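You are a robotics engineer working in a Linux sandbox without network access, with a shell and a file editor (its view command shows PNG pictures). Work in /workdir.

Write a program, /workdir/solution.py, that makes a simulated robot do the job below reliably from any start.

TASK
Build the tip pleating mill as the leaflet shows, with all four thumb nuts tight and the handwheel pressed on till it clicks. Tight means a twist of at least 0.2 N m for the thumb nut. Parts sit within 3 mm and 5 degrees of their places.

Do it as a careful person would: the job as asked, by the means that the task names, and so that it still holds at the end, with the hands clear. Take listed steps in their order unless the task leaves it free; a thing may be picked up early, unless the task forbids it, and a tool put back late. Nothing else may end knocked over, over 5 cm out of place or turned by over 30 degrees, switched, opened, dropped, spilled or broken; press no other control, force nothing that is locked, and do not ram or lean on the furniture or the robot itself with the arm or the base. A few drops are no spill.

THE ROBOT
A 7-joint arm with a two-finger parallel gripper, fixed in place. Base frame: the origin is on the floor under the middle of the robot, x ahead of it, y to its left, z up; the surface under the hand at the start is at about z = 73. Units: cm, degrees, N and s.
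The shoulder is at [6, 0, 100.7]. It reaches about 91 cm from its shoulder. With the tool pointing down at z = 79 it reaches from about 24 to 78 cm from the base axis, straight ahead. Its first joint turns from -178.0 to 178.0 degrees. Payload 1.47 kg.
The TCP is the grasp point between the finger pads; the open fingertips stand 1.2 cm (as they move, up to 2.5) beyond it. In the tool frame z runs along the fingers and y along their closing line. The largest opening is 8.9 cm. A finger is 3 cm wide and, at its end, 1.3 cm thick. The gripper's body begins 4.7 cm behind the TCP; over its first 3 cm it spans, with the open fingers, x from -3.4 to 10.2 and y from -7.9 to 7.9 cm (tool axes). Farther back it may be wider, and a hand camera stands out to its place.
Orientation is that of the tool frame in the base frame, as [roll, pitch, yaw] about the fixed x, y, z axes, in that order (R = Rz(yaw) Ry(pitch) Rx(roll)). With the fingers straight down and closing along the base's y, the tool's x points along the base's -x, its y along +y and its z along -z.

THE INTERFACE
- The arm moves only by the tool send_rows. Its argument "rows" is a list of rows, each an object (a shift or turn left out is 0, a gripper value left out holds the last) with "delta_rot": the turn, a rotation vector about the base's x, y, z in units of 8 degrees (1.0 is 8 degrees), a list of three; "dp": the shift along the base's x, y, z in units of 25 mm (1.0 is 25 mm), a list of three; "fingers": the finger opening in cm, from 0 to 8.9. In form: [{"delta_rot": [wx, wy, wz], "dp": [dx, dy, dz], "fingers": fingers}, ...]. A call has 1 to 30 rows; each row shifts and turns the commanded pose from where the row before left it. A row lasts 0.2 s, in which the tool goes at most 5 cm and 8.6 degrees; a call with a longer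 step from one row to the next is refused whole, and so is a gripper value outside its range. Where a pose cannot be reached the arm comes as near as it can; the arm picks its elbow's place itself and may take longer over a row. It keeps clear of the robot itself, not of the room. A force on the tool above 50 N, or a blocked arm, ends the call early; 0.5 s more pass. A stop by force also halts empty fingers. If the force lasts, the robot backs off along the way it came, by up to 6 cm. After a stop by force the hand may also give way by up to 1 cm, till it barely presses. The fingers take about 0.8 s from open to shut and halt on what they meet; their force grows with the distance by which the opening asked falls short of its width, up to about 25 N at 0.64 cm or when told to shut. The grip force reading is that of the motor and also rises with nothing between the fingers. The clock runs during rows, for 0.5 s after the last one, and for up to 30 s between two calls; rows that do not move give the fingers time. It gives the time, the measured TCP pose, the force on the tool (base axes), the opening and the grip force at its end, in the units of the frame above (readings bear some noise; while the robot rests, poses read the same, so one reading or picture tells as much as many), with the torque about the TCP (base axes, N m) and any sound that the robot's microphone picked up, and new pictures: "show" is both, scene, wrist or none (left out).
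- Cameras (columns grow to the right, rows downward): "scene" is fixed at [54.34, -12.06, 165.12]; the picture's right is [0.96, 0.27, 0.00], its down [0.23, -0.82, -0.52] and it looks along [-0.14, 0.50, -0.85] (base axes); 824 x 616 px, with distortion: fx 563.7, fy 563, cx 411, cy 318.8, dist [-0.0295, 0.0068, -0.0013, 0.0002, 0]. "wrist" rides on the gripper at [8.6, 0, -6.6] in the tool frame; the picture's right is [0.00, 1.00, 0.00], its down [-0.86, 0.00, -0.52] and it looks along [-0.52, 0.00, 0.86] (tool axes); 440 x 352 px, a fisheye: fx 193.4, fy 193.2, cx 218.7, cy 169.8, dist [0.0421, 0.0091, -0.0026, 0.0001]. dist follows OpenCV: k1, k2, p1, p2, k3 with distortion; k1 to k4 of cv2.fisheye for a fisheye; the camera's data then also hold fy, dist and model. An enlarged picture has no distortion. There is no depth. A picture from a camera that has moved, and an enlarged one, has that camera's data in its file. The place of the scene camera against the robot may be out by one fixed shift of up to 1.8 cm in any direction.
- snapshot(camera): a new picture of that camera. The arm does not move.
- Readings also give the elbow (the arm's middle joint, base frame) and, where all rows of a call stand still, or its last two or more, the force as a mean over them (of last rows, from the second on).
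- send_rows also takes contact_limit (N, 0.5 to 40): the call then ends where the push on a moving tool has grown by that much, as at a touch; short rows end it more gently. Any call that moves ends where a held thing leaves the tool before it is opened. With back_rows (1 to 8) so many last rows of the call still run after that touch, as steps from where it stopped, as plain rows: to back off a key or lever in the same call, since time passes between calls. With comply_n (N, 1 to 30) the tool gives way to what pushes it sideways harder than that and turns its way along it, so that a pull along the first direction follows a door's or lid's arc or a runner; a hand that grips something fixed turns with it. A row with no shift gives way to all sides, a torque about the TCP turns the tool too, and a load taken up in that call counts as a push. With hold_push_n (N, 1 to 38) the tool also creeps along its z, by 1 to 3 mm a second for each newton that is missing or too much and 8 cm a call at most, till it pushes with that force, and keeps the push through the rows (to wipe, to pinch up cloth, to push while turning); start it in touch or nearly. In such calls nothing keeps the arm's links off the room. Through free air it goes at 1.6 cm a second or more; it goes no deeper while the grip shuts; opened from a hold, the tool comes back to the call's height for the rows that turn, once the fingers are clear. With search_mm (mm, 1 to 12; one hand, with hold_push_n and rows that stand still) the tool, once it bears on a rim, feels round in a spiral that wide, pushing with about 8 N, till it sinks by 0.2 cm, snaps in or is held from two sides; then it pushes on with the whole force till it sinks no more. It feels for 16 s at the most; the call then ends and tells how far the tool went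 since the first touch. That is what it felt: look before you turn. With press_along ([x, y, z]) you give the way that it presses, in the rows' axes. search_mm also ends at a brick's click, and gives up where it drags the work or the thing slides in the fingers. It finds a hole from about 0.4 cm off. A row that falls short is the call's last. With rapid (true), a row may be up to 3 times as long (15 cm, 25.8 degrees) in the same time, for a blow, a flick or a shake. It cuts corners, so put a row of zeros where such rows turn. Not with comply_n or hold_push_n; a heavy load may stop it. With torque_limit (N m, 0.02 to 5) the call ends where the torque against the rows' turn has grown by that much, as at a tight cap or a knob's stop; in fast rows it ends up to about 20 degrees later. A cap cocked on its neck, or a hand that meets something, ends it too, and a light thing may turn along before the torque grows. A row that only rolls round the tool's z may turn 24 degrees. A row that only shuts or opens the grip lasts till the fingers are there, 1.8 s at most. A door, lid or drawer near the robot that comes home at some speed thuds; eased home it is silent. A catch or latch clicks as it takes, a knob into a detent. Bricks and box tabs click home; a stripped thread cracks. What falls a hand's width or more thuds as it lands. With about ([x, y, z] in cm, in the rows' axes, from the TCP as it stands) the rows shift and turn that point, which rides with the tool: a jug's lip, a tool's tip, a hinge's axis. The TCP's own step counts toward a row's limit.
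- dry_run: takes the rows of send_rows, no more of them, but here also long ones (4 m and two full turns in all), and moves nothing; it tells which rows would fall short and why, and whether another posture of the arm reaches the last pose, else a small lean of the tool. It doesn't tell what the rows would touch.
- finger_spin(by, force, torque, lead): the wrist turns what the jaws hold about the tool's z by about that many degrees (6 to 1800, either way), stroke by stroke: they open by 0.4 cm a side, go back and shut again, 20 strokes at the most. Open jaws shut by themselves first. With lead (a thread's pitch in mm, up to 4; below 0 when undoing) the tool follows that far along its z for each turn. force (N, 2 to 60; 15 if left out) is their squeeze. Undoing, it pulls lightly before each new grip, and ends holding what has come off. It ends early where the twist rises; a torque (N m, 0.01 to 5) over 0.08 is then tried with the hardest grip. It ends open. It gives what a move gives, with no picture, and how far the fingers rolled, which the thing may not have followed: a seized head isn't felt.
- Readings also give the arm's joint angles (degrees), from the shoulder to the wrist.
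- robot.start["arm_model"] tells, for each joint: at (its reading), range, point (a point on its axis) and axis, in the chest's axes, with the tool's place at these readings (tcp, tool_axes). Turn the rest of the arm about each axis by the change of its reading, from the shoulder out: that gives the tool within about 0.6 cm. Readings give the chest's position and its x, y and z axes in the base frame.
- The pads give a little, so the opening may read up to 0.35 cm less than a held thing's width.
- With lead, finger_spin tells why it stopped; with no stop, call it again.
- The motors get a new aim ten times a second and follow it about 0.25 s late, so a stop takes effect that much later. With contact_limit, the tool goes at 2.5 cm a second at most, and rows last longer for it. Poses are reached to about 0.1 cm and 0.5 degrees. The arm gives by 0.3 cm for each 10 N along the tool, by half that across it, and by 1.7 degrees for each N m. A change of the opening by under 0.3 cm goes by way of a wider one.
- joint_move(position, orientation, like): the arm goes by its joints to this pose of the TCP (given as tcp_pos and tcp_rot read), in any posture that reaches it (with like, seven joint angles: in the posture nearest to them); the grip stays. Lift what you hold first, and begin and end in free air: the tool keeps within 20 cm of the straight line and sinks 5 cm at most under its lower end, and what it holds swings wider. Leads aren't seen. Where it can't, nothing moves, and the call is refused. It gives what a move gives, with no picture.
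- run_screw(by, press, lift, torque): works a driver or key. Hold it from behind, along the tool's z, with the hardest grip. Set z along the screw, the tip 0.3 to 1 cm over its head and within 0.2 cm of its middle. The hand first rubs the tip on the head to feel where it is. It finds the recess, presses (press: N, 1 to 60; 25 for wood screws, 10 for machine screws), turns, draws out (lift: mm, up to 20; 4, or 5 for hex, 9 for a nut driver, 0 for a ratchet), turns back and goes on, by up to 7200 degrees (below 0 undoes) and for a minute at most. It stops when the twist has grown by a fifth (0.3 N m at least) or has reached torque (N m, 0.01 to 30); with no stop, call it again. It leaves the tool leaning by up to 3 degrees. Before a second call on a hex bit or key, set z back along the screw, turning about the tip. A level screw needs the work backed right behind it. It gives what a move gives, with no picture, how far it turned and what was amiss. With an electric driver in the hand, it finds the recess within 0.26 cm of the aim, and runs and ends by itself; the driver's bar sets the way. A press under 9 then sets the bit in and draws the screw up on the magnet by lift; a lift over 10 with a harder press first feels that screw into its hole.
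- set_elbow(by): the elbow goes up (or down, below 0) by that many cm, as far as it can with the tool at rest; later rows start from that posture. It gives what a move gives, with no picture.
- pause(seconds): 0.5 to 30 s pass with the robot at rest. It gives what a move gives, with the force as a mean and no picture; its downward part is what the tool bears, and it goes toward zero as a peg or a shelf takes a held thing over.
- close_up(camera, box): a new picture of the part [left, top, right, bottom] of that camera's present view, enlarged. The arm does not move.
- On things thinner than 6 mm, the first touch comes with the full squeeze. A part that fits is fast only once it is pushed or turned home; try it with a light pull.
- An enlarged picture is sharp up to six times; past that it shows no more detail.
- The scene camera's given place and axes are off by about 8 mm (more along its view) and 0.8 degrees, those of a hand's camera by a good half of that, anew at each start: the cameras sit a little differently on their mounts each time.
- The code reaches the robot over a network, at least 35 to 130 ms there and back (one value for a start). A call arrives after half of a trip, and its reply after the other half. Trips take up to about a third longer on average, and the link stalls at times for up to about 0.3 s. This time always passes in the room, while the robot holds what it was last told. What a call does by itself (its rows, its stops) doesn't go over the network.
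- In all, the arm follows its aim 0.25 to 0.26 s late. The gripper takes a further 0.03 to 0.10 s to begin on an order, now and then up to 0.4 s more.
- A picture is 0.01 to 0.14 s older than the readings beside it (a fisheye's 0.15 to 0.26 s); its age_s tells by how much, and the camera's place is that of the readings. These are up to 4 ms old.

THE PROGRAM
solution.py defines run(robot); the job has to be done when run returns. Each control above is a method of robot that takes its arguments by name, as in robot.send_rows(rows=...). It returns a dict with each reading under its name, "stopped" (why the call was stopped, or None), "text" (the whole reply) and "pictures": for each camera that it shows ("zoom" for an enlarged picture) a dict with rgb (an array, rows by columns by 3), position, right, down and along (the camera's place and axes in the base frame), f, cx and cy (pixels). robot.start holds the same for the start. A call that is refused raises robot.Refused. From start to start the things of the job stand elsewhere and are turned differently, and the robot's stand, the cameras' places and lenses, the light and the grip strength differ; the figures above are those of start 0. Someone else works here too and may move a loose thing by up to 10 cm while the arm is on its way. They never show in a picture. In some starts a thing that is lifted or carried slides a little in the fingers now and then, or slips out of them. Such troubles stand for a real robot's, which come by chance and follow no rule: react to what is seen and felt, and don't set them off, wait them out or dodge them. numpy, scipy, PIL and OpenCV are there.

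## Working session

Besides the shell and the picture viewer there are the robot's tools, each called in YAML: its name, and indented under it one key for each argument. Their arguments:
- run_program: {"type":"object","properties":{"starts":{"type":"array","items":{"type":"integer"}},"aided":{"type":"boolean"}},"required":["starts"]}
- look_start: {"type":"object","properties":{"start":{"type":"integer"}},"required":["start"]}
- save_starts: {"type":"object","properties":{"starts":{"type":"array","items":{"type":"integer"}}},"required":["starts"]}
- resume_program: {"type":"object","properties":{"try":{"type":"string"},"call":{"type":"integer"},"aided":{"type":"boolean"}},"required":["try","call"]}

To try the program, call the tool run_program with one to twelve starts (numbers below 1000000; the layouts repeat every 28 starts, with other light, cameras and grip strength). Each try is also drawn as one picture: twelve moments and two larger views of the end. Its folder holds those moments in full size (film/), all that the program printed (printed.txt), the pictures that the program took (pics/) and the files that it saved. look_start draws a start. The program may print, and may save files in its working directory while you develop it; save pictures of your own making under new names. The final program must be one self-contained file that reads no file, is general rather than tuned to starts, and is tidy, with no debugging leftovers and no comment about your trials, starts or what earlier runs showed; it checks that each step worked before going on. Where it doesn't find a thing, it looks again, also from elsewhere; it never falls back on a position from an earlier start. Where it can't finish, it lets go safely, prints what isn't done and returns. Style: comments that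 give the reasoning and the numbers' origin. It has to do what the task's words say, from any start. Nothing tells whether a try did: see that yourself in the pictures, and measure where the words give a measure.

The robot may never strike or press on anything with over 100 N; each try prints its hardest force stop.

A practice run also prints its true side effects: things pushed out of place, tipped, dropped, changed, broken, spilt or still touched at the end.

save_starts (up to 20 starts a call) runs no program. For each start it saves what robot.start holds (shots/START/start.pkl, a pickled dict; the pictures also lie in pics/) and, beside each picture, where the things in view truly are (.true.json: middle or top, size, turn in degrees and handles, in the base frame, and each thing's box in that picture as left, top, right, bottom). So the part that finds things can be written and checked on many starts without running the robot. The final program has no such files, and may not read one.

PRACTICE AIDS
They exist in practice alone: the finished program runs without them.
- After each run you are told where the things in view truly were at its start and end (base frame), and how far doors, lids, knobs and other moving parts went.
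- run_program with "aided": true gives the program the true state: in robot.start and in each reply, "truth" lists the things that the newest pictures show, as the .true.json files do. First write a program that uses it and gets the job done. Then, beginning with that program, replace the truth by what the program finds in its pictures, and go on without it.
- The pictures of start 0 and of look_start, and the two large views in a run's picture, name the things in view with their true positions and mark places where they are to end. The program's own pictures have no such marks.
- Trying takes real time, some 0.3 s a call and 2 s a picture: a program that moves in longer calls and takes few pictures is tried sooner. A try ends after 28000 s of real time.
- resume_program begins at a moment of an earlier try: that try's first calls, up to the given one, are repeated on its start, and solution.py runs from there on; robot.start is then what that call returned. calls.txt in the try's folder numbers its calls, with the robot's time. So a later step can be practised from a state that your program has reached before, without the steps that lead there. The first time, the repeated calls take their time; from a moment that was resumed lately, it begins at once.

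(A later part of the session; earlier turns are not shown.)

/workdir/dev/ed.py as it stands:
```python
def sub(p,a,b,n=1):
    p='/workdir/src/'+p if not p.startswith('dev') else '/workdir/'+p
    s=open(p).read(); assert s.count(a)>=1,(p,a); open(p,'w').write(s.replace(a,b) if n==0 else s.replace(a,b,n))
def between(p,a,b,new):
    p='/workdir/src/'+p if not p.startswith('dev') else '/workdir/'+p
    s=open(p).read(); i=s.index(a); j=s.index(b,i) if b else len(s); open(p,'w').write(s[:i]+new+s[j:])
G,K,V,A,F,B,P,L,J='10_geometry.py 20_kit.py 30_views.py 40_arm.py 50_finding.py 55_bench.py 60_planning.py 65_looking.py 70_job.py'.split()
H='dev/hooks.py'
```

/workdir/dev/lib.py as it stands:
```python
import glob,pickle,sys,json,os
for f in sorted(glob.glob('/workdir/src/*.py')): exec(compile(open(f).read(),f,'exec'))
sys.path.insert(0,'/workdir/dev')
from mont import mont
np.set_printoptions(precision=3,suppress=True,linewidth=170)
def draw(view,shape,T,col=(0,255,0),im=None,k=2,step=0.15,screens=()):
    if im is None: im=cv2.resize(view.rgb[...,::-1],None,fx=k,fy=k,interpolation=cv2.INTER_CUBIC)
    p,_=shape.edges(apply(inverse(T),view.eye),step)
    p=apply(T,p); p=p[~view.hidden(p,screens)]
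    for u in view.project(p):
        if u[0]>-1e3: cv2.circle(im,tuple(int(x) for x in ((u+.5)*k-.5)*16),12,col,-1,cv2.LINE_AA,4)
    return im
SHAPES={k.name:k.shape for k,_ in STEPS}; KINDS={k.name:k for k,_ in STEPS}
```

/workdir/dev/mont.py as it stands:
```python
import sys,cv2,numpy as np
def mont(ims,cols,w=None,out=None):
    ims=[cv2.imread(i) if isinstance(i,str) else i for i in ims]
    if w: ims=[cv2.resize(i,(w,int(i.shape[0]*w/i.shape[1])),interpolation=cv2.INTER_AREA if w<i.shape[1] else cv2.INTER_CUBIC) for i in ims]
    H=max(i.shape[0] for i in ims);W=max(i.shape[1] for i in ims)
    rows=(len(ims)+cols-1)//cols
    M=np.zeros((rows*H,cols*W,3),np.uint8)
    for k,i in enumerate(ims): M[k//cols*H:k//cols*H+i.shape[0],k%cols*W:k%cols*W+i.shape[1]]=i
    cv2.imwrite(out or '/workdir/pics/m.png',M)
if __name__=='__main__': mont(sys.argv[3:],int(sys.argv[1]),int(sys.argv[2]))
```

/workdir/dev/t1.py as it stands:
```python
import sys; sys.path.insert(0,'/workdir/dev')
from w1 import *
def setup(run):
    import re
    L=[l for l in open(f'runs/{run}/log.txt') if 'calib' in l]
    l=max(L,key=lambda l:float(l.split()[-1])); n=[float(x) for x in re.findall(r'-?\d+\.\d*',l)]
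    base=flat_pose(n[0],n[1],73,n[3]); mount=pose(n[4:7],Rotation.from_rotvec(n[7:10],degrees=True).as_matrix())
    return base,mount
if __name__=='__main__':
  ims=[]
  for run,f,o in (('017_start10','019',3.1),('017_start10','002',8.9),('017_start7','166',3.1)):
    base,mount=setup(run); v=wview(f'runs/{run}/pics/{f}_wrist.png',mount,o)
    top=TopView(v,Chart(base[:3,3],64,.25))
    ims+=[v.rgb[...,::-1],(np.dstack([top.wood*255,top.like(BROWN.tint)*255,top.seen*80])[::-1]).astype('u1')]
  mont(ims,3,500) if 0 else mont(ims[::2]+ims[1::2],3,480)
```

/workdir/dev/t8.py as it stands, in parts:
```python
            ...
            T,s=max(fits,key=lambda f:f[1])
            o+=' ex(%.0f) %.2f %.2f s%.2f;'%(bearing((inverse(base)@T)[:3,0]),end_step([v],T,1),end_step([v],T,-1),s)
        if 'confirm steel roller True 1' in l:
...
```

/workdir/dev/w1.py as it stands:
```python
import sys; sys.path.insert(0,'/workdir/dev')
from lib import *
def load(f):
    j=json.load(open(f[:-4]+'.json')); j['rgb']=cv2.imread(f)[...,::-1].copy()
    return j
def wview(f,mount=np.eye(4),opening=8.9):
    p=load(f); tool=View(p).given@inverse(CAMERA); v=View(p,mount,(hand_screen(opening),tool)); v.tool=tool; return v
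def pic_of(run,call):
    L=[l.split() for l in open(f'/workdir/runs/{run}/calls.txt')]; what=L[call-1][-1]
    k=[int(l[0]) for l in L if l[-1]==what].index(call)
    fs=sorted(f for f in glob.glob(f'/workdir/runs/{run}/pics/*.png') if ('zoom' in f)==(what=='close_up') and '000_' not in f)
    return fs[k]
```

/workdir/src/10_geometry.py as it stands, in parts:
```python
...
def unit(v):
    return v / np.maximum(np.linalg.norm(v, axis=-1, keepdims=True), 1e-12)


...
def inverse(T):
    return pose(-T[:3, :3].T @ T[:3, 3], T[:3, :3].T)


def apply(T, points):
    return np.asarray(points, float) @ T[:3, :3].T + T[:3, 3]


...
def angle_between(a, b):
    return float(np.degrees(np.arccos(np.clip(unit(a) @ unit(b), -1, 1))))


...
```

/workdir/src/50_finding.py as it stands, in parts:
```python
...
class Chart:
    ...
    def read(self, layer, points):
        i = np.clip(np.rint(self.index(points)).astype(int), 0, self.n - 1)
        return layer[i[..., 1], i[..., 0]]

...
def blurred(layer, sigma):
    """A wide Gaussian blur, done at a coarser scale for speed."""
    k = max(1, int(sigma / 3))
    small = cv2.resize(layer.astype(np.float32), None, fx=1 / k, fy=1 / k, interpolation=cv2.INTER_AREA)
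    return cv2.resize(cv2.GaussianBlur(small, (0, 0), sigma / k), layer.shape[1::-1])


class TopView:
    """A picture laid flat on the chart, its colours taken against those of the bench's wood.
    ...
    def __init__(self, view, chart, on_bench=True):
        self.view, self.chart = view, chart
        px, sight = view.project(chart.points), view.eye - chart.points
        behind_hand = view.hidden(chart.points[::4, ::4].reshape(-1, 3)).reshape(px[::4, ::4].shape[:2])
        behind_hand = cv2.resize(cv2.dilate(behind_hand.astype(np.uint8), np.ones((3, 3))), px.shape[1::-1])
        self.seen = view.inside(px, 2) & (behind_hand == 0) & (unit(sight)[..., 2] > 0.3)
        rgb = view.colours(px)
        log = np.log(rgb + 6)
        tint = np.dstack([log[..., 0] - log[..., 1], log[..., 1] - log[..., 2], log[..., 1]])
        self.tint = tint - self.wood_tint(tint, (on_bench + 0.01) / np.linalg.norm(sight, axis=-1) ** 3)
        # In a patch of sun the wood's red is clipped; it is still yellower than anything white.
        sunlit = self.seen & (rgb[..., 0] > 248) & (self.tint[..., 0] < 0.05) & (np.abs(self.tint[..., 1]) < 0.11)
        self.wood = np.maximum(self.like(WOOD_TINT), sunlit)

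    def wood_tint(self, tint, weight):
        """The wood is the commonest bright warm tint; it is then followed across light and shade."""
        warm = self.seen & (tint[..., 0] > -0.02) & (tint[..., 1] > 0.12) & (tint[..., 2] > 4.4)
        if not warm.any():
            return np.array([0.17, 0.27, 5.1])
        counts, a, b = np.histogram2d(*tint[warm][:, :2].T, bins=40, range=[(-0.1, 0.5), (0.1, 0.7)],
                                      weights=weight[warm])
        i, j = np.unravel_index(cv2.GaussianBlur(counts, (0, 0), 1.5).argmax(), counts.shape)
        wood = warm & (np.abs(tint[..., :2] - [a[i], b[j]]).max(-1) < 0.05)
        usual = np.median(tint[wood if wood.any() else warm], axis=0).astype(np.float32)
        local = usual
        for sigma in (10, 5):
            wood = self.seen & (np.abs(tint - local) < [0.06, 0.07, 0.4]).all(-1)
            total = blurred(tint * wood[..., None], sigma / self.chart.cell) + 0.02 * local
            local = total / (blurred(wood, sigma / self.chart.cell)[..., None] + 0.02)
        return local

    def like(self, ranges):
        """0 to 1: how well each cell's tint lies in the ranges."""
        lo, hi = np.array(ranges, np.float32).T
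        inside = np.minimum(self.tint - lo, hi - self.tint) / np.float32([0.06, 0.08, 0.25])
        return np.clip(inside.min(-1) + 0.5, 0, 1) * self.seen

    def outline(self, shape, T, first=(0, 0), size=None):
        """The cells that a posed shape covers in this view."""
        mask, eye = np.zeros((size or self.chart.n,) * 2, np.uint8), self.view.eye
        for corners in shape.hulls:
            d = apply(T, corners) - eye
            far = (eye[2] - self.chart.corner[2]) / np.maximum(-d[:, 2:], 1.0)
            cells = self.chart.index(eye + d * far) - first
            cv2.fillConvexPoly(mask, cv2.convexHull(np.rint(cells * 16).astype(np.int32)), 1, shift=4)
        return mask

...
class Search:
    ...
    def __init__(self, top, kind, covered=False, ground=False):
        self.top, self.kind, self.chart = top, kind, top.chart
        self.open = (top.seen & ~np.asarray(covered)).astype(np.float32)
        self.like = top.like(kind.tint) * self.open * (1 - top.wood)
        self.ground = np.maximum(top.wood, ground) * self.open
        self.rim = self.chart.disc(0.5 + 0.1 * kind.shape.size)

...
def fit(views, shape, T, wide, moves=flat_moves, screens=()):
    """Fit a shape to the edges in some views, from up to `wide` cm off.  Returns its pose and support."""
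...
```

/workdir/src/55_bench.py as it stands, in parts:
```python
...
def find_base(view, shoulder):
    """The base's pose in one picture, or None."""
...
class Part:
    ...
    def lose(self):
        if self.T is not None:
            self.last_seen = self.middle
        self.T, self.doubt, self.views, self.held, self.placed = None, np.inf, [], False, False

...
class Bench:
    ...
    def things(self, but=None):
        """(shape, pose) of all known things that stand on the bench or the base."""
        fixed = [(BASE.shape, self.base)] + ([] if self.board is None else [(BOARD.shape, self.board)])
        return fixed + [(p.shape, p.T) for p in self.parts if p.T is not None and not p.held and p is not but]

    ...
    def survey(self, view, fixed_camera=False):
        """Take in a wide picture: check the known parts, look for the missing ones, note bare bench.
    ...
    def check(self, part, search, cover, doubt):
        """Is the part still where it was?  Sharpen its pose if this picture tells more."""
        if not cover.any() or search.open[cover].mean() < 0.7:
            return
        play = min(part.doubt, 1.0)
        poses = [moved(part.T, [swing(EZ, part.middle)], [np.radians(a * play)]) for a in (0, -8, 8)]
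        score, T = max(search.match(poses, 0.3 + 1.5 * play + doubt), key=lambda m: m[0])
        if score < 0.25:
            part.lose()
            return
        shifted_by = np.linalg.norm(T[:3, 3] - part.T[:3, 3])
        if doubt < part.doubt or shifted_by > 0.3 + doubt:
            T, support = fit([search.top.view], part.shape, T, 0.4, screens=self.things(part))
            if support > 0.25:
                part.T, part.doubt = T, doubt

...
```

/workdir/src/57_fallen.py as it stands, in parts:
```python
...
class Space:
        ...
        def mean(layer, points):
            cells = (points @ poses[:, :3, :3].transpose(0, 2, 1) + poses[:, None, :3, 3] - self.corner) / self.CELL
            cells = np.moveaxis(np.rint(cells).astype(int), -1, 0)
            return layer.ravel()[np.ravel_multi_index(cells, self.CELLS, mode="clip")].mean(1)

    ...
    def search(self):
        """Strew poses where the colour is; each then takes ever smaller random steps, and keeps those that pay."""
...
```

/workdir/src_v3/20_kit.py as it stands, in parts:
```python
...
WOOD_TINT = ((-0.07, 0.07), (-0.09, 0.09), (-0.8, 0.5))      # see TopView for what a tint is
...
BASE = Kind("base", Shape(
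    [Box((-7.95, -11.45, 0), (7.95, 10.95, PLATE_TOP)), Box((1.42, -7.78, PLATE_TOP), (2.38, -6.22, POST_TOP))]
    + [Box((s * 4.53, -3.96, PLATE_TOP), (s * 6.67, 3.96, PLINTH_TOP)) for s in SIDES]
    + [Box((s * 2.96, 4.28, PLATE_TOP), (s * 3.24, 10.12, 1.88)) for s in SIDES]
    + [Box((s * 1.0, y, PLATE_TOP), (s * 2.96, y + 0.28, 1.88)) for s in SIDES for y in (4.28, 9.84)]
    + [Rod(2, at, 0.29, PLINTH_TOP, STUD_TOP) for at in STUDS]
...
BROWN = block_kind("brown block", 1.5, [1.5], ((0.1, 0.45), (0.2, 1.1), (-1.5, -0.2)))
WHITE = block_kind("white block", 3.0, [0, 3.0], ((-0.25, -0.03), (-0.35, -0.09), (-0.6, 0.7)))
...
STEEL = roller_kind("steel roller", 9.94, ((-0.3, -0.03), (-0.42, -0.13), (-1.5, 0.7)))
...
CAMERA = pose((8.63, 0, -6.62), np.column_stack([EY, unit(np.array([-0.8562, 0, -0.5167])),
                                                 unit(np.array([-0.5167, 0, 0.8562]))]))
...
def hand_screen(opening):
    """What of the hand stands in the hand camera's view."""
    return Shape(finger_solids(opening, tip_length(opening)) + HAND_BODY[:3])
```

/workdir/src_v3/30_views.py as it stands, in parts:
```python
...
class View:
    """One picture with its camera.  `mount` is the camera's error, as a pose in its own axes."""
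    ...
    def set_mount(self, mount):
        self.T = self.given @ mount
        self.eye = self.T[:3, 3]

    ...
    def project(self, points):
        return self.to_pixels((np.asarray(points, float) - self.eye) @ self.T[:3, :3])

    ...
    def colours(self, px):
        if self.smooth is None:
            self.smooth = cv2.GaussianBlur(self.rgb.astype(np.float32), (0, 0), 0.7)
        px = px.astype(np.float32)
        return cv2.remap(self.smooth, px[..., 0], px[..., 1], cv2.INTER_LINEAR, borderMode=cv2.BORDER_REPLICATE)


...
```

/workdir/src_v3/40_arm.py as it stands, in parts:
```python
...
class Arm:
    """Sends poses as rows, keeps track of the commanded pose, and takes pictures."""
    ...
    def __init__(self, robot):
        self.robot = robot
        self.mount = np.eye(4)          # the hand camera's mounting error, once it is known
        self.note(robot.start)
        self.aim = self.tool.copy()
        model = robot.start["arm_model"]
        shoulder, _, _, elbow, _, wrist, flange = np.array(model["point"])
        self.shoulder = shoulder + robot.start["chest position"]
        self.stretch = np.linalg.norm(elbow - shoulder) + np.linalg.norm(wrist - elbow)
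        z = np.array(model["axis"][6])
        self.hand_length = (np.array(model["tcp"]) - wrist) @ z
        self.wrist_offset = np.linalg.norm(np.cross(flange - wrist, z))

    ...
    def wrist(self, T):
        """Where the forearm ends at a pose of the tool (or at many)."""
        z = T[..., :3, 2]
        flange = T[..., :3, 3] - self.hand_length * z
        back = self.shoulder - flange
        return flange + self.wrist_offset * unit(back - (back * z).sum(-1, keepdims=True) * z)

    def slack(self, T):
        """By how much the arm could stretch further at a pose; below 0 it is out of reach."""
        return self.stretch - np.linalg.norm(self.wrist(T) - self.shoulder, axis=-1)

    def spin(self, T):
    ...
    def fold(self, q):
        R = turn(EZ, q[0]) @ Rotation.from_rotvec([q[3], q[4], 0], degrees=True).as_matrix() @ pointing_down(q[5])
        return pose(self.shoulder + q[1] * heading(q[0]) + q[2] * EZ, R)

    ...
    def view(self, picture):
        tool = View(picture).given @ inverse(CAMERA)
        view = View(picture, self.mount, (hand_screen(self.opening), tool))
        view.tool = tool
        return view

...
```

save_starts:
  starts: [168,169,170,171,172,173,174,175,176,177,178,179,180,181,182,183,184,185,186,187]

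```text
shots/168: start.pkl, pics/000_scene.true.json, pics/000_wrist.true.json
shots/169: start.pkl, pics/000_scene.true.json, pics/000_wrist.true.json
shots/170: start.pkl, pics/000_scene.true.json, pics/000_wrist.true.json
shots/171: start.pkl, pics/000_scene.true.json, pics/000_wrist.true.json
shots/172: start.pkl, pics/000_scene.true.json, pics/000_wrist.true.json
shots/173: start.pkl, pics/000_scene.true.json, pics/000_wrist.true.json
shots/174: start.pkl, pics/000_scene.true.json, pics/000_wrist.true.json
shots/175: start.pkl, pics/000_scene.true.json, pics/000_wrist.true.json
shots/176: start.pkl, pics/000_scene.true.json, pics/000_wrist.true.json
shots/177: start.pkl, pics/000_scene.true.json, pics/000_wrist.true.json
shots/178: start.pkl, pics/000_scene.true.json, pics/000_wrist.true.json
shots/179: start.pkl, pics/000_scene.true.json, pics/000_wrist.true.json
shots/180: start.pkl, pics/000_scene.true.json, pics/000_wrist.true.json
shots/181: start.pkl, pics/000_scene.true.json, pics/000_wrist.true.json
shots/182: start.pkl, pics/000_scene.true.json, pics/000_wrist.true.json
shots/183: start.pkl, pics/000_scene.true.json, pics/000_wrist.true.json
shots/184: start.pkl, pics/000_scene.true.json, pics/000_wrist.true.json
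shots/185: start.pkl, pics/000_scene.true.json, pics/000_wrist.true.json
shots/186: start.pkl, pics/000_scene.true.json, pics/000_wrist.true.json
shots/187: start.pkl, pics/000_scene.true.json, pics/000_wrist.true.json
```

```bash
cd /workdir && cat > dev/e1.py <<'E'
import sys; sys.path.insert(0,'/workdir/dev')
from lib import *
import re
S={}
for f in glob.glob('shots/*/pics/000_wrist.png')+glob.glob('runs/02[03]_*/pics/000_wrist.png'):
    k=int(re.findall(r'(?:shots/|start)(\d+)',f)[0]); S[k]=f
rows=[]
for k,f in S.items():
    w=cv2.imread(f)[...,::-1].astype(float); s=cv2.imread(f.replace('wrist','scene'))[...,::-1].astype(float)
    r=w[60:200,120:330].reshape(-1,3); m=np.median(r,0)
    rows.append((m[2],k,m,(r[:,0]>250).mean(),(r[:,1]>250).mean(),np.median(s[450:600,100:450].reshape(-1,3),0),f))
rows.sort(key=lambda r:r[2].sum())
for r in rows[:8]+rows[-22:]: print(r[1],r[2],'%.2f %.2f'%r[3:5],r[5])
print(len(rows))
mont([r[-1] for r in rows[:4]+rows[-8:]],4,360)
E
python3 dev/e1.py
```

```text
87 [106.  83.  64.] 0.00 0.00 [213. 179. 134.]
100 [105.  91.  83.] 0.00 0.00 [116. 105.  99.]
89 [112.  95.  73.] 0.00 0.00 [200. 164. 118.]
187 [115.  96.  70.] 0.00 0.00 [197. 172. 132.]
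64 [117.  94.  77.] 0.00 0.00 [142. 111.  87.]
120 [124.  104.   84.5] 0.00 0.00 [128. 105.  86.]
128 [134. 102.  81.] 0.00 0.00 [157. 124. 112.]
158 [122. 105.  91.] 0.00 0.00 [111. 106.  97.]
62 [195. 160. 117.] 0.01 0.00 [175. 141. 104.]
168 [189. 161. 127.] 0.00 0.00 [200. 160. 119.]
153 [198. 159. 120.] 0.08 0.00 [222. 182. 135.]
177 [188. 164. 129.] 0.01 0.00 [110.  98.  92.]
0 [193. 163. 126.] 0.14 0.00 [160. 147. 128.]
19 [187. 165. 134.] 0.00 0.00 [99. 89. 88.]
171 [197. 164. 127.] 0.00 0.00 [123. 105.  99.]
180 [197. 166. 128.] 0.00 0.00 [110. 100.  92.]
16 [189. 160. 144.] 0.12 0.00 [185. 158. 120.]
10 [197. 166. 133.] 0.01 0.00 [189. 151. 109.]
147 [183. 163. 151.] 0.28 0.00 [151. 125.  97.]
63 [197. 167. 133.] 0.00 0.00 [119. 107. 102.]
143 [199. 172. 134.] 0.00 0.00 [143. 119. 107.]
69 [211. 168. 137.] 0.00 0.00 [217. 177. 138.]
113 [201. 172. 146.] 0.00 0.00 [166. 145. 115.]
93 [203. 176. 144.] 0.00 0.00 [103.  93.  93.]
102 [201. 181. 144.] 0.00 0.00 [141. 123. 102.]
142 [213. 177. 140.] 0.01 0.00 [94. 87. 84.]
94 [232. 184. 134.] 0.22 0.00 [150. 126. 109.]
85 [230. 197. 147.] 0.12 0.00 [227. 189. 136.]
131 [239. 197. 147.] 0.38 0.00 [120. 100.  86.]
70 [254. 239. 188.] 0.59 0.41 [191. 154. 113.]
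113
```

View /workdir/pics/m.png

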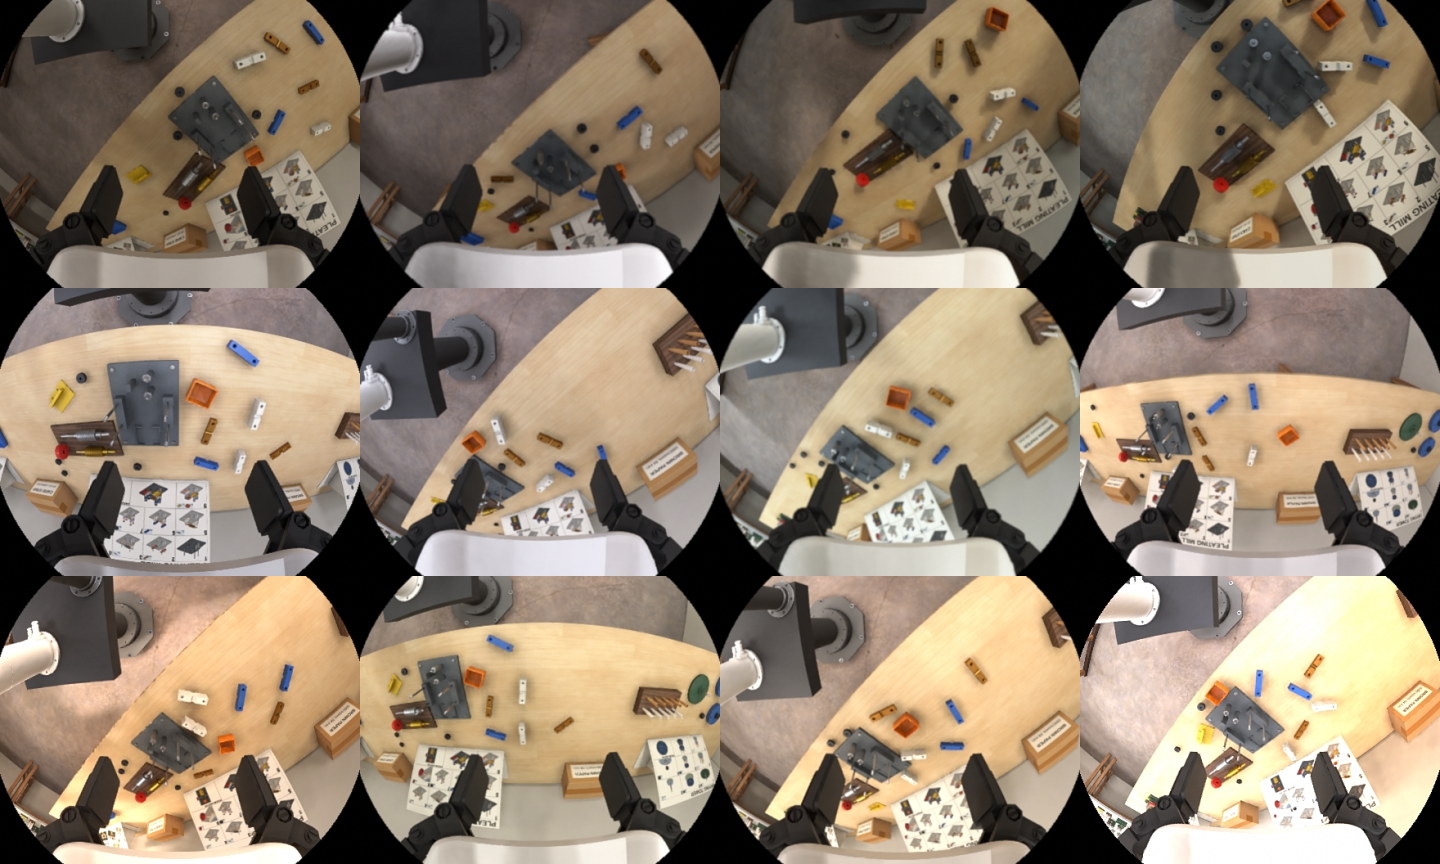

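```bash
cd /workdir && cat > dev/e2.py <<'E'
import sys; sys.path.insert(0,'/workdir/dev')
from t1 import *
for run,fs in (('023_start70',['002','007','011','015','060','062']),('023_start69',['002']),('023_start64',['002'])):
    base,mount=setup(run)
    for f in fs:
        p=f'runs/{run}/pics/{f}_wrist.png'
        if not os.path.exists(p): p=sorted(glob.glob(f'runs/{run}/pics/*_wrist.png'))[1]
        v=wview(p,mount); b=Bench(base,np.array([6,0,100.7])); top=TopView(v,b.chart,b.strip)
        rgb=v.colours(v.project(b.chart.points)); log=np.log(rgb+6); t=np.dstack([log[...,0]-log[...,1],log[...,1]-log[...,2],log[...,1]])
        plate=(top.outline(BASE.shape,base)>0)&top.seen
        print(run,f,'plate',np.median(t[plate],0) if plate.any() else None)
        m=b.strip&top.seen&(t[...,1]>0.02)&(t[...,1]<0.55)&(t[...,0]<0.35)&~plate
        for lo,hi in ((90,110),(110,130),(130,150),(150,170),(170,185),(185,200),(200,215),(215,230),(230,256)):
            k=m&(rgb[...,2]>=lo)&(rgb[...,2]<hi)
            if k.sum()>20: print('   B',lo,k.sum(),np.median(rgb[k],0).round(),np.median(t[k],0),t[k].std(0))
E
python3 dev/e2.py
```

```text
023_start70 002 plate [-0.006 -0.046  5.101]
   B 90 1236 [148. 116.  99.] [0.242 0.149 4.804] [0.03  0.036 0.066]
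   B 110 440 [173. 137. 117.] [0.211 0.156 4.964] [0.058 0.062 0.072]
   B 130 397 [188. 164. 141.] [0.114 0.16  5.134] [0.052 0.136 0.148]
   B 150 473 [239. 203. 163.] [0.135 0.222 5.343] [0.048 0.097 0.101]
   B 170 1070 [253. 228. 179.] [0.096 0.235 5.454] [0.03  0.05  0.057]
   B 185 1859 [254. 248. 194.] [0.025 0.237 5.535] [0.026 0.034 0.039]
   B 200 3669 [255. 254. 208.] [0.    0.194 5.562] [0.008 0.021 0.014]
   B 215 2422 [255. 255. 225.] [0.    0.121 5.563] [0.003 0.021 0.008]
   B 230 2690 [255. 255. 235.] [0.    0.076 5.563] [0.001 0.017 0.002]
023_start70 007 plate [-0.006 -0.044  5.083]
   B 90 1066 [152. 118.  99.] [0.248 0.157 4.819] [0.033 0.065 0.082]
   B 110 838 [179. 140. 119.] [0.245 0.153 4.982] [0.047 0.08  0.091]
   B 130 505 [201. 160. 139.] [0.16  0.157 5.115] [0.064 0.105 0.117]
   B 150 477 [235. 200. 160.] [0.128 0.218 5.328] [0.052 0.108 0.116]
   B 170 493 [252. 226. 179.] [0.088 0.233 5.446] [0.032 0.074 0.079]
   B 185 1937 [254. 252. 196.] [0.009 0.24  5.553] [0.026 0.036 0.044]
   B 200 6296 [255. 254. 206.] [0.    0.204 5.563] [0.005 0.022 0.012]
   B 215 4956 [255. 255. 224.] [0.    0.123 5.563] [0.003 0.021 0.008]
   B 230 5651 [255. 255. 239.] [-0.     0.062  5.563] [0.002 0.023 0.003]
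023_start70 011 plate [-0.005 -0.039  4.871]
   B 90 1027 [150. 116.  98.] [0.248 0.153 4.804] [0.039 0.055 0.077]
   B 110 438 [169. 135. 119.] [0.164 0.146 4.949] [0.055 0.093 0.103]
   B 130 766 [214. 180. 143.] [0.166 0.225 5.226] [0.036 0.086 0.099]
   B 150 1038 [240. 202. 159.] [0.163 0.237 5.339] [0.026 0.052 0.064]
   B 170 1116 [254. 226. 179.] [0.106 0.234 5.448] [0.024 0.029 0.035]
   B 185 3383 [254. 246. 193.] [0.033 0.231 5.529] [0.023 0.023 0.029]
   B 200 3349 [255. 254. 206.] [0.001 0.202 5.562] [0.009 0.022 0.015]
   B 215 1830 [255. 255. 224.] [0.    0.123 5.563] [0.003 0.022 0.005]
   B 230 1654 [255. 255. 238.] [0.    0.065 5.563] [0.002 0.028 0.002]
023_start70 015 plate [-0.005 -0.048  5.148]
   B 90 1020 [143. 114. 101.] [0.219 0.114 4.787] [0.032 0.077 0.096]
   B 110 838 [168. 133. 117.] [0.223 0.125 4.933] [0.046 0.086 0.102]
   B 130 292 [193. 162. 141.] [0.12  0.171 5.127] [0.051 0.14  0.151]
   B 150 512 [237. 203. 162.] [0.132 0.221 5.345] [0.043 0.089 0.096]
   B 170 1028 [253. 229. 181.] [0.087 0.241 5.461] [0.048 0.059 0.07 ]
   B 185 4772 [255. 254. 194.] [0.    0.253 5.562] [0.021 0.029 0.027]
   B 200 4919 [255. 255. 208.] [0.    0.196 5.563] [0.007 0.023 0.014]
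   B 215 6140 [255. 255. 223.] [0.    0.13  5.563] [0.002 0.019 0.006]
   B 230 4038 [255. 255. 237.] [0.    0.069 5.563] [0.002 0.023 0.003]
023_start70 060 plate [ 0.005 -0.005  4.955]
   B 90 1221 [144. 114. 100.] [0.225 0.127 4.79 ] [0.037 0.035 0.065]
   B 110 517 [169. 137. 118.] [0.18  0.149 4.964] [0.058 0.066 0.082]
   B 130 317 [182. 163. 140.] [0.123 0.168 5.13 ] [0.052 0.107 0.12 ]
   B 150 483 [240. 203. 161.] [0.154 0.224 5.342] [0.042 0.066 0.076]
   B 170 782 [254. 228. 178.] [0.101 0.239 5.453] [0.028 0.038 0.043]
   B 185 1036 [254. 244. 193.] [0.037 0.226 5.522] [0.022 0.033 0.035]
   B 200 1400 [255. 254. 209.] [0.001 0.19  5.562] [0.007 0.025 0.02 ]
   B 215 2347 [255. 255. 222.] [0.    0.132 5.563] [0.002 0.019 0.007]
   B 230 2515 [255. 255. 239.] [-0.     0.063  5.563] [0.001 0.023 0.003]
023_start70 062 plate [ 0.003 -0.033  5.051]
   B 90 1234 [144. 113.  99.] [0.231 0.131 4.78 ] [0.032 0.04  0.068]
   B 110 437 [167. 136. 119.] [0.168 0.14  4.954] [0.055 0.081 0.1  ]
   B 130 335 [207. 174. 140.] [0.16  0.211 5.192] [0.047 0.109 0.124]
   B 150 961 [251. 212. 165.] [0.149 0.249 5.383] [0.029 0.054 0.07 ]
   B 170 1211 [254. 228. 176.] [0.106 0.251 5.453] [0.024 0.028 0.033]
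   B 185 1490 [254. 245. 194.] [0.038 0.227 5.524] [0.022 0.016 0.023]
   B 200 4062 [255. 254. 209.] [0.    0.19  5.562] [0.005 0.016 0.005]
   B 215 3886 [255. 255. 220.] [0.    0.141 5.563] [0.001 0.017 0.001]
   B 230 860 [255. 255. 234.] [-0.     0.084  5.563] [0.001 0.011 0.001]
023_start69 002 plate [0.053 0.031 4.517]
   B 90 4738 [182. 142. 101.] [0.242 0.329 4.997] [0.022 0.041 0.071]
   B 110 3898 [211. 163. 116.] [0.24  0.318 5.129] [0.023 0.037 0.052]
   B 130 1552 [232. 182. 134.] [0.231 0.299 5.238] [0.028 0.049 0.044]
   B 150 106 [210. 184. 161.] [0.123 0.127 5.245] [0.027 0.05  0.056]
   B 170 85 [229. 202. 177.] [0.12  0.122 5.339] [0.015 0.024 0.035]
   B 185 105 [242. 216. 193.] [0.111 0.112 5.404] [0.008 0.013 0.022]
023_start64 002 plate [0.041 0.014 4.364]
   B 90 5720 [171. 136.  99.] [0.217 0.308 4.959] [0.029 0.043 0.061]
   B 110 202 [165. 144. 115.] [0.132 0.163 5.013] [0.047 0.073 0.057]
   B 130 162 [180. 161. 141.] [0.111 0.127 5.116] [0.017 0.021 0.033]
   B 150 229 [197. 178. 159.] [0.097 0.109 5.216] [0.013 0.016 0.028]
```

```bash
cd /workdir && rm -rf src_v4 && cp -r src src_v4 && cat > /tmp/ed1.py <<'E'
exec(open('/workdir/dev/ed.py').read())
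between(F,"        rgb = view.colours(px)\n","    def like(self, ranges):",'''        rgb = view.colours(px)
        log, (red_clipped, green_clipped) = np.log(rgb + 6), np.moveaxis(rgb[..., :2] > 248, -1, 0)
        tint = np.dstack([log[..., 0] - log[..., 1], log[..., 1] - log[..., 2], log[..., 2 - 1]])
        usual = self.usual_wood(tint, red_clipped, (on_bench + 0.01) / np.linalg.norm(sight, axis=-1) ** 3)
        # In strong light the wood's red is clipped, then its green.  They are put back as the wood would have them.
        green_lost = green_clipped * np.maximum(usual[1] - tint[..., 1], 0)
        tint += green_lost[..., None] * np.float32([-1, 1, 1])
        red_lost = red_clipped * np.maximum(usual[0] - tint[..., 0], 0)
        tint[..., 0] += red_lost
        self.tint = tint - self.local_wood(tint, usual)
        # What then comes out brighter than the wood nearby is paler instead, as the white blocks are.
        self.tint[..., 1] -= 2 * np.clip(self.tint[..., 2], 0, green_lost)
        self.tint[..., 0] -= np.clip(-0.6 * self.tint[..., 1], 0, red_lost)
        sunlit = self.seen & red_clipped & (self.tint[..., 0] < 0.05) & (np.abs(self.tint[..., 1]) < 0.11)
        self.wood = np.maximum(self.like(WOOD_TINT), sunlit)

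    def usual_wood(self, tint, clipped, weight):
        """The wood has the commonest bright warm tint.  Where that is clipped, the wood's shadows give the hue."""
        def commonest(cells):
            counts, a, b = np.histogram2d(*tint[cells][:, :2].T, bins=40, range=[(-0.1, 0.5), (0.1, 0.7)],
                                          weights=weight[cells])
            i, j = np.unravel_index(cv2.GaussianBlur(counts, (0, 0), 1.5).argmax(), counts.shape)
            return cells & (np.abs(tint[..., :2] - [a[i], b[j]]).max(-1) < 0.05)

        usual = np.float32([0.17, 0.27, 5.1])
        warm = self.seen & (tint[..., 0] > -0.02) & (tint[..., 1] > 0.12) & (tint[..., 2] > 4.4)
        wood = commonest(warm)
        if wood.any():
            usual[2] = np.median(tint[wood, 2])
            if clipped[wood].mean() > 0.3:
                wood = commonest(warm & ~clipped & (tint[..., 2] > usual[2] - 0.35) & (tint[..., 1] > 0.17))
        if wood.any():
            usual[:2] = np.median(tint[wood, :2], axis=0)
        return usual

    def local_wood(self, tint, usual):
        """The wood's tint, followed across light and shade."""
        local = usual
        for sigma in (10, 5):
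            wood = self.seen & (np.abs(tint - local) < [0.06, 0.07, 0.4]).all(-1)
            total = blurred(tint * wood[..., None], sigma / self.chart.cell) + 0.02 * local
            local = total / (blurred(wood, sigma / self.chart.cell)[..., None] + 0.02)
        return local

''')
sub(F,"log[..., 2 - 1]","log[..., 1]")
sub(B,'''        if score < 0.25:
            part.lose()
            return
''','''        if score < 0.25:
            # Glare can wash its colour out; its edges are there all the same.
            T, support = fit([search.top.view], part.shape, part.T, 0.3 + 0.4 * play, screens=self.things(part))
            if support < 0.4:
                part.lose()
                return
''')
E
python3 /tmp/ed1.py; cat > dev/e3.py <<'E'
import sys; sys.path.insert(0,'/workdir/dev')
from t1 import *
ims=[]
for run,fs in (('023_start70',['002','007','015','060']),):
    base,mount=setup(run)
    for f in fs:
        v=wview(f'runs/{run}/pics/{f}_wrist.png',mount); b=Bench(base,np.array([6,0,100.7])); top=TopView(v,b.chart,b.strip)
        rgb=v.colours(v.project(b.chart.points))*top.seen[...,None]
        a=np.dstack([top.like(WHITE.tint)*(1-top.wood)*255,top.wood*120,np.maximum(top.like(STEEL.tint),top.like(BROWN.tint)*.5)*255])
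        ims+=[rgb[::-1,:,::-1].astype('u1')[90:420,90:420],a[::-1].astype('u1')[90:420,90:420]]
mont(ims[::2]+ims[1::2],4,400)
E
python3 dev/e3.py
```

```text
(no output)
```

View /workdir/pics/m.png

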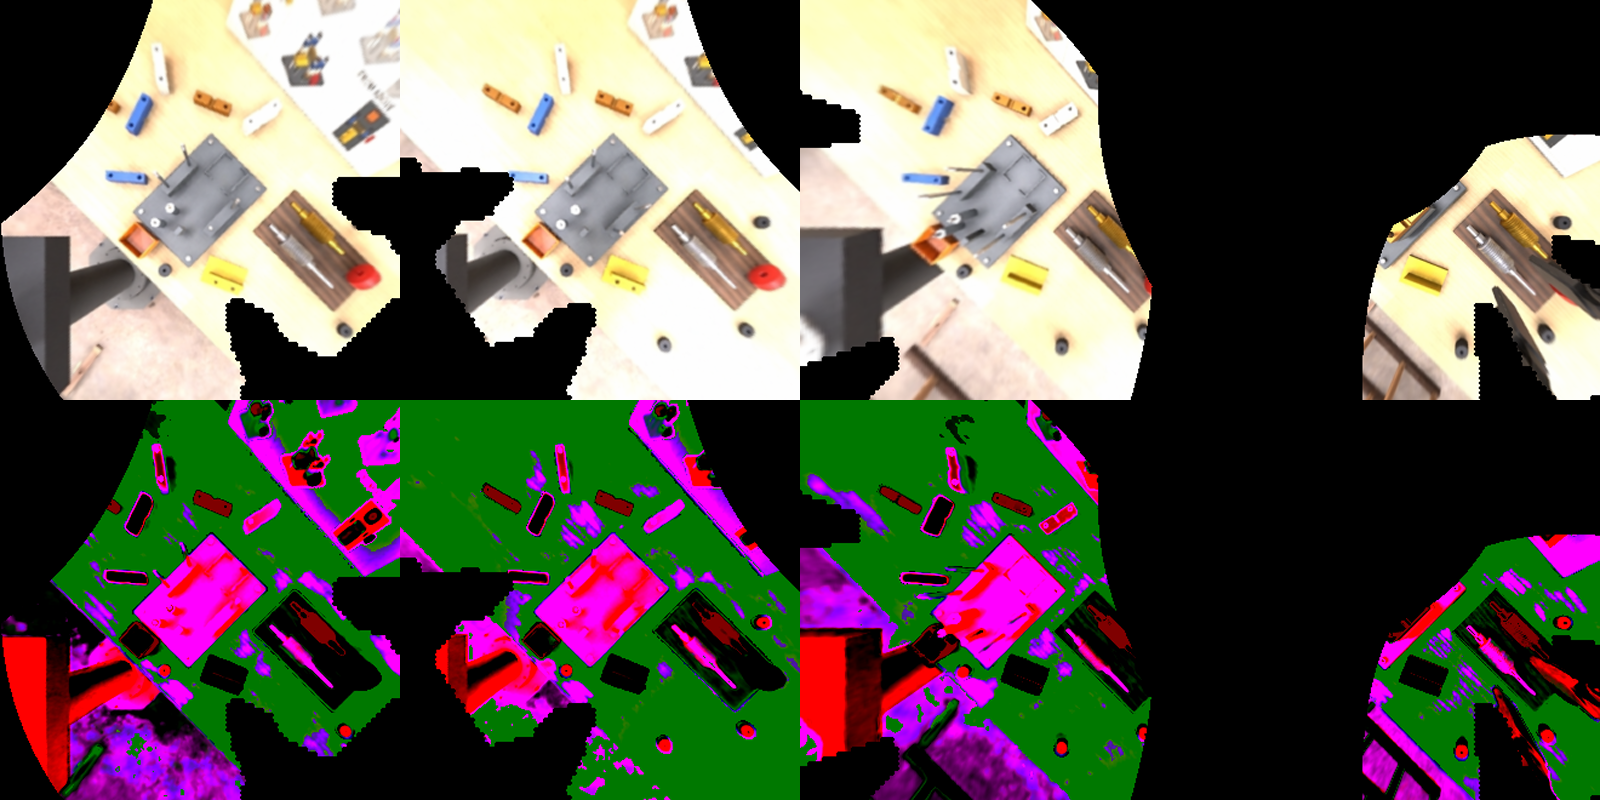

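```bash
cd /workdir && cat > /tmp/ed1.py <<'E'
exec(open('/workdir/dev/ed.py').read())
sub(F,'''        self.tint = tint - self.local_wood(tint, usual)
        # What then comes out brighter than the wood nearby is paler instead, as the white blocks are.
        self.tint[..., 1] -= 2 * np.clip(self.tint[..., 2], 0, green_lost)
''','''        white = rgb[..., 2] > 242
        self.tint = tint - self.local_wood(tint, usual, self.seen & ~white)
        # What then comes out brighter than the wood nearby is paler instead, as the white blocks are.
        self.tint[..., 1] -= np.where(white, green_lost, np.clip(self.tint[..., 2], 0, green_lost))
''')
sub(F,"def local_wood(self, tint, usual):","def local_wood(self, tint, usual, cells):")
sub(F,"            wood = self.seen & (np.abs(tint - local) < [0.06, 0.07, 0.4]).all(-1)","            wood = cells & (np.abs(tint - local) < [0.06, 0.07, 0.4]).all(-1)")
E
python3 /tmp/ed1.py; python3 dev/e3.py; cat > dev/e4.py <<'E'
# offline survey regression: scene + first wrist views of earlier runs, optionally with a gain on the pictures
import sys; sys.path.insert(0,'/workdir/dev')
from t1 import *
import re
gain=float(sys.argv[1]); which=sys.argv[2]
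N={'brown bearing block': 'brown block', 'white bearing block': 'white block', 'blue bearing block': 'blue block'}
def truth(k):
    out=[]
    for c in ('scene','wrist'):
        t=json.load(open(f'shots/{k%28}/pics/000_{c}.true.json'))
        t=t if isinstance(t,list) else t['things']
        for x in t:
            m=np.array(x.get('centre',x.get('middle')));n=N.get(x['name'],x['name'])
            if not any(n==a and np.linalg.norm(m-b)<.5 for a,b in out): out.append((n,m))
    return out
def g(p,on):
    if on: p['rgb']=np.clip(p['rgb']*gain,0,255).astype('u1')
    return p
sh=np.array([6,0,100.7])
for run in sys.argv[3:]:
    run=os.path.basename(run); k=int(run.split('start')[1]); base,mount=setup(run); tr=truth(k)
    v=View(g(load(f'runs/{run}/pics/000_scene.png'),'s' in which)); seen=find_base(v,sh)
    if seen is not None: v.set_mount(inverse(v.T)@base@inverse(seen)@v.T)
    b=Bench(base,sh); msg=[]
    def state(tag):
        miss=[p.kind.name for p in b.parts if p.T is None]
        bad=[(p.kind.name,apply(inverse(base),p.middle).round(0)[:2].tolist()) for p in b.parts if p.T is not None and min([np.linalg.norm(p.middle-m) for n,m in tr if n==p.kind.name]+[99])>1.5]
        if miss or bad: msg.append(f'{tag}: {miss or ""} {"BAD "+str(bad) if bad else ""}')
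    if 'n' not in which: b.survey(v,True); state('scene' if seen is not None else 'scene NOBASE')
    for i,f in enumerate(sorted(glob.glob(f'runs/{run}/pics/*_wrist.png'))[1:5]):
        p=g(load(f),'w' in which); tool=View(p).given@inverse(CAMERA); w=View(p,mount,(hand_screen(8.9),tool))
        if i==0 and find_base(w,sh) is None: msg.append('wrist NOBASE')
        b.survey(w); 
        if 'n' not in which or i==3: state(f'w{i}')
    print(run,'|'.join(msg),'room %.1f'%(b.room_behind[b.zone]<0).mean() if 0 else 'unk %.3f'%(b.room_behind[b.zone]<0).mean(),flush=True)
E
(python3 dev/e4.py 1 - runs/023_* > /tmp/a.txt 2>&1 &  python3 dev/e4.py 1.45 ws runs/023_start6* runs/023_start71 > /tmp/b.txt 2>&1; wait); cat /tmp/a.txt /tmp/b.txt | cut -c1-330
```

```text
023_start62 scene:  BAD [('handwheel', [37.0, 12.0])] unk 0.123
023_start63 scene: ['thumb nut']  unk 0.136
023_start64  unk 0.081
023_start65 scene:  BAD [('steel roller', [20.0, 5.0]), ('brass roller', [20.0, 12.0]), ('blue block', [-39.0, 18.0]), ('thumb nut', [25.0, -5.0]), ('thumb nut', [32.0, 25.0]), ('handwheel', [33.0, 9.0]), ('feed guide', [40.0, -8.0])]|w0:  BAD [('blue block', [-39.0, 18.0]), ('thumb nut', [32.0, 25.0]), ('feed guide', [40.0, -8.
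023_start66  unk 0.105
023_start67 scene:  BAD [('white block', [-40.0, -1.0])]|w0:  BAD [('white block', [-40.0, -1.0])]|w1:  BAD [('white block', [-40.0, -1.0])]|w2:  BAD [('white block', [-40.0, -1.0])]|w3:  BAD [('white block', [-40.0, -1.0])] unk 0.117
023_start68  unk 0.150
023_start69 scene:  BAD [('thumb nut', [45.0, -3.0]), ('handwheel', [34.0, 5.0]), ('feed guide', [37.0, -12.0])]|w0:  BAD [('thumb nut', [45.0, -3.0]), ('feed guide', [37.0, -12.0])]|w1:  BAD [('thumb nut', [45.0, -3.0]), ('feed guide', [37.0, -12.0])]|w2:  BAD [('thumb nut', [45.0, -3.0]), ('feed guide', [37.0, -12.0])]|w3:  BA
023_start70  unk 0.125
023_start71  unk 0.080
023_start62 scene:  BAD [('handwheel', [37.0, 12.0])] unk 0.128
023_start63 scene: ['white block', 'thumb nut'] |w0: ['white block']  unk 0.137
023_start64  unk 0.081
023_start65 scene NOBASE: ['steel roller'] BAD [('brown block', [-27.0, 4.0]), ('brown block', [-14.0, 1.0]), ('white block', [-12.0, 16.0]), ('white block', [-20.0, -10.0]), ('brass roller', [24.0, 14.0]), ('blue block', [-22.0, 16.0]), ('blue block', [-35.0, 21.0]), ('thumb nut', [16.0, -8.0]), ('thumb nut', [28.0, -4.0]), ('t
023_start66 scene: ['white block']  unk 0.106
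023_start67 scene:  BAD [('white block', [-41.0, -1.0])]|w0:  BAD [('white block', [-41.0, -1.0])]|w1:  BAD [('white block', [-41.0, -1.0])]|w2:  BAD [('white block', [-41.0, -1.0])]|w3:  BAD [('white block', [-41.0, -1.0])] unk 0.117
023_start68 scene:  BAD [('steel roller', [18.0, 6.0])]|w0:  BAD [('steel roller', [18.0, 6.0])]|w1:  BAD [('steel roller', [18.0, 6.0])]|w2:  BAD [('steel roller', [18.0, 6.0])]|w3:  BAD [('steel roller', [18.0, 6.0])] unk 0.150
023_start69 scene: ['steel roller', 'white block'] BAD [('thumb nut', [45.0, -4.0]), ('handwheel', [34.0, 4.0]), ('feed guide', [36.0, -12.0])]|w0: ['steel roller'] BAD [('thumb nut', [45.0, -4.0]), ('feed guide', [36.0, -12.0])]|w1: ['steel roller'] BAD [('thumb nut', [45.0, -4.0]), ('feed guide', [36.0, -12.0])]|w2:  BAD [('th
023_start71  unk 0.081
```

View /workdir/pics/m.png

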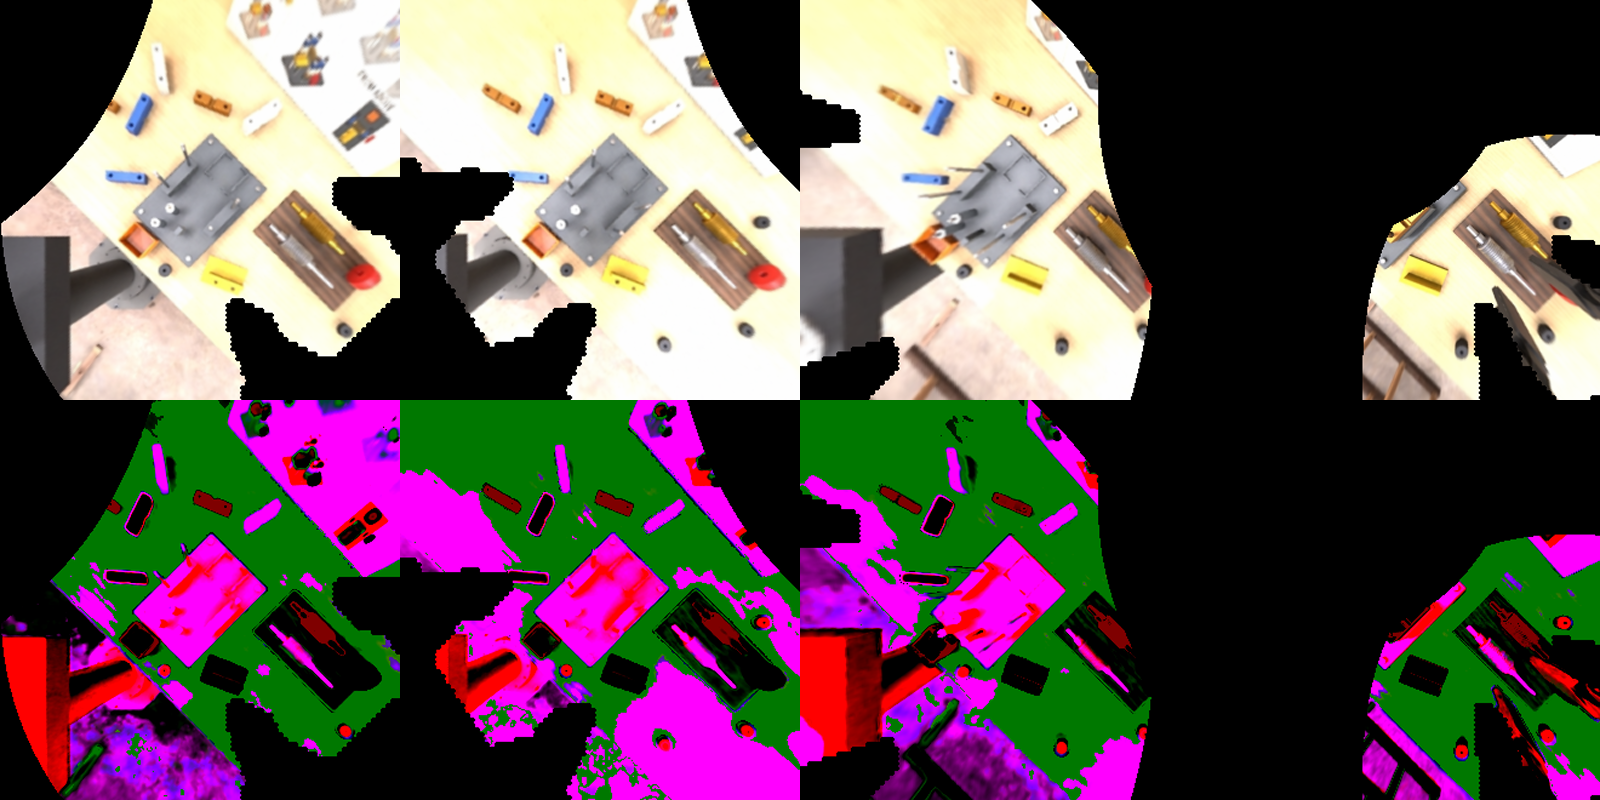

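```bash
cd /workdir && cat > /tmp/ed1.py <<'E'
exec(open('/workdir/dev/ed.py').read())
sub(F,'''        white = rgb[..., 2] > 242
        self.tint = tint - self.local_wood(tint, usual, self.seen & ~white)
''','''        self.washed_out = rgb[..., 2] > 242
        self.tint = tint - self.local_wood(tint, usual)
''')
sub(F,"np.where(white, green_lost","np.where(self.washed_out, green_lost")
sub(F,"def local_wood(self, tint, usual, cells):","def local_wood(self, tint, usual):")
sub(F,"            wood = cells & (np.abs(tint - local) < [0.06, 0.07, 0.4]).all(-1)","            wood = self.seen & ~self.washed_out & (np.abs(tint - local) < [0.06, 0.07, 0.4]).all(-1)")
sub(F,"self.ground = np.maximum(top.wood, ground) * self.open","self.ground = np.maximum(top.wood, top.washed_out | ground) * self.open")
# posture
sub(A,'''        self.stretch = np.linalg.norm(elbow - shoulder) + np.linalg.norm(wrist - elbow)
''','''        self.upper_arm, self.forearm = np.linalg.norm(elbow - shoulder), np.linalg.norm(wrist - elbow)
        self.forearm_offset = angle_between(wrist - elbow, np.array(model["axis"][4]))
''')
sub(A,"        return self.stretch - np.linalg.norm(self.wrist(T) - self.shoulder, axis=-1)\n",'''        return self.upper_arm + self.forearm - np.linalg.norm(self.wrist(T) - self.shoulder, axis=-1)

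    def bend(self, T):
        """How far the tool points down from the forearm's axis at a pose; through 0 the wrist would flip."""
        d, z = self.wrist(T) - self.shoulder, T[..., :3, 2]
        far = np.linalg.norm(d, axis=-1)
        cosine = (self.forearm ** 2 + far ** 2 - self.upper_arm ** 2) / (2 * self.forearm * far)
        forearm = np.arcsin(d[..., 2] / far) - np.arccos(np.clip(cosine, -1, 1))
        return np.degrees(forearm - np.arctan2(z[..., 2], (z * unit(d * [1, 1, 0])).sum(-1))) - self.forearm_offset
''')
E
python3 /tmp/ed1.py; cat > /tmp/t.py <<'E'
import sys; sys.path.insert(0,'/workdir/dev')
from lib import *
class R: start=pickle.load(open('shots/0/start.pkl','rb'))
a=Arm(R); print(a.bend(a.tool), R.start['joint angles'])
for r,h,l in ((45,8,0),(36,8,0),(36,0,0),(55,10,45)): print(a.bend(a.fold([45,r,h,0,-l,0])))
for r in (30,35,40,50,60,70,80): print(r,[int(a.bend(a.fold([45,r,-26,0,-l,0]))) for l in (0,15,30,45,60)],[int(a.bend(a.fold([45,r,-5,0,-l,0]))) for l in (0,15,30,45,60)])
E
python3 /tmp/t.py; grep -h "plan " runs/02[023]_*/log.txt | grep -o "lean [0-9]* spin [-0-9]* slack [-0-9.]*" | awk '$2>20{print $2,$6}' | sort -n | uniq | tr '\n' ';'
```

```text
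89.27652942004511 [91.7, 8.3, 2.0, 82.5, -0.2, 89.2, -86.4]
82.17117793251329
83.20139728206367
70.089031496876
19.72546501671586
30 [16, -9, -46, -87, -69] [64, 51, 38, 26, 26]
35 [19, -6, -38, -74, -62] [61, 45, 27, 5, -28]
40 [22, -2, -31, -64, -57] [60, 42, 21, -3, -36]
50 [31, 6, -20, -48, -74] [62, 41, 17, -7, -37]
60 [43, 17, -8, -34, -58] [70, 45, 20, -4, -31]
70 [61, 31, 4, -20, -43] [94, 55, 28, 2, -23]
80 [76, 58, 22, -4, -26] [92, 76, 44, 14, -11]
21 1.6;25 18.3;25 19.6;25 21.1;28 31.0;30 0.4;30 1.1;30 19.7;30 2.0;30 2.1;30 2.3;30 2.4;30 2.5;30 2.6;30 2.8;30 2.9;30 3.0;30 7.0;30 7.7;30 7.9;30 8.0;34 0.8;37 46.9;43 2.1;45 0.5;45 0.9;45 1.7;45 2.0;45 2.9;45 30.9;45 4.5;45 4.6;45 46.4;47 8.1;60 0.4;60 1.8;
```

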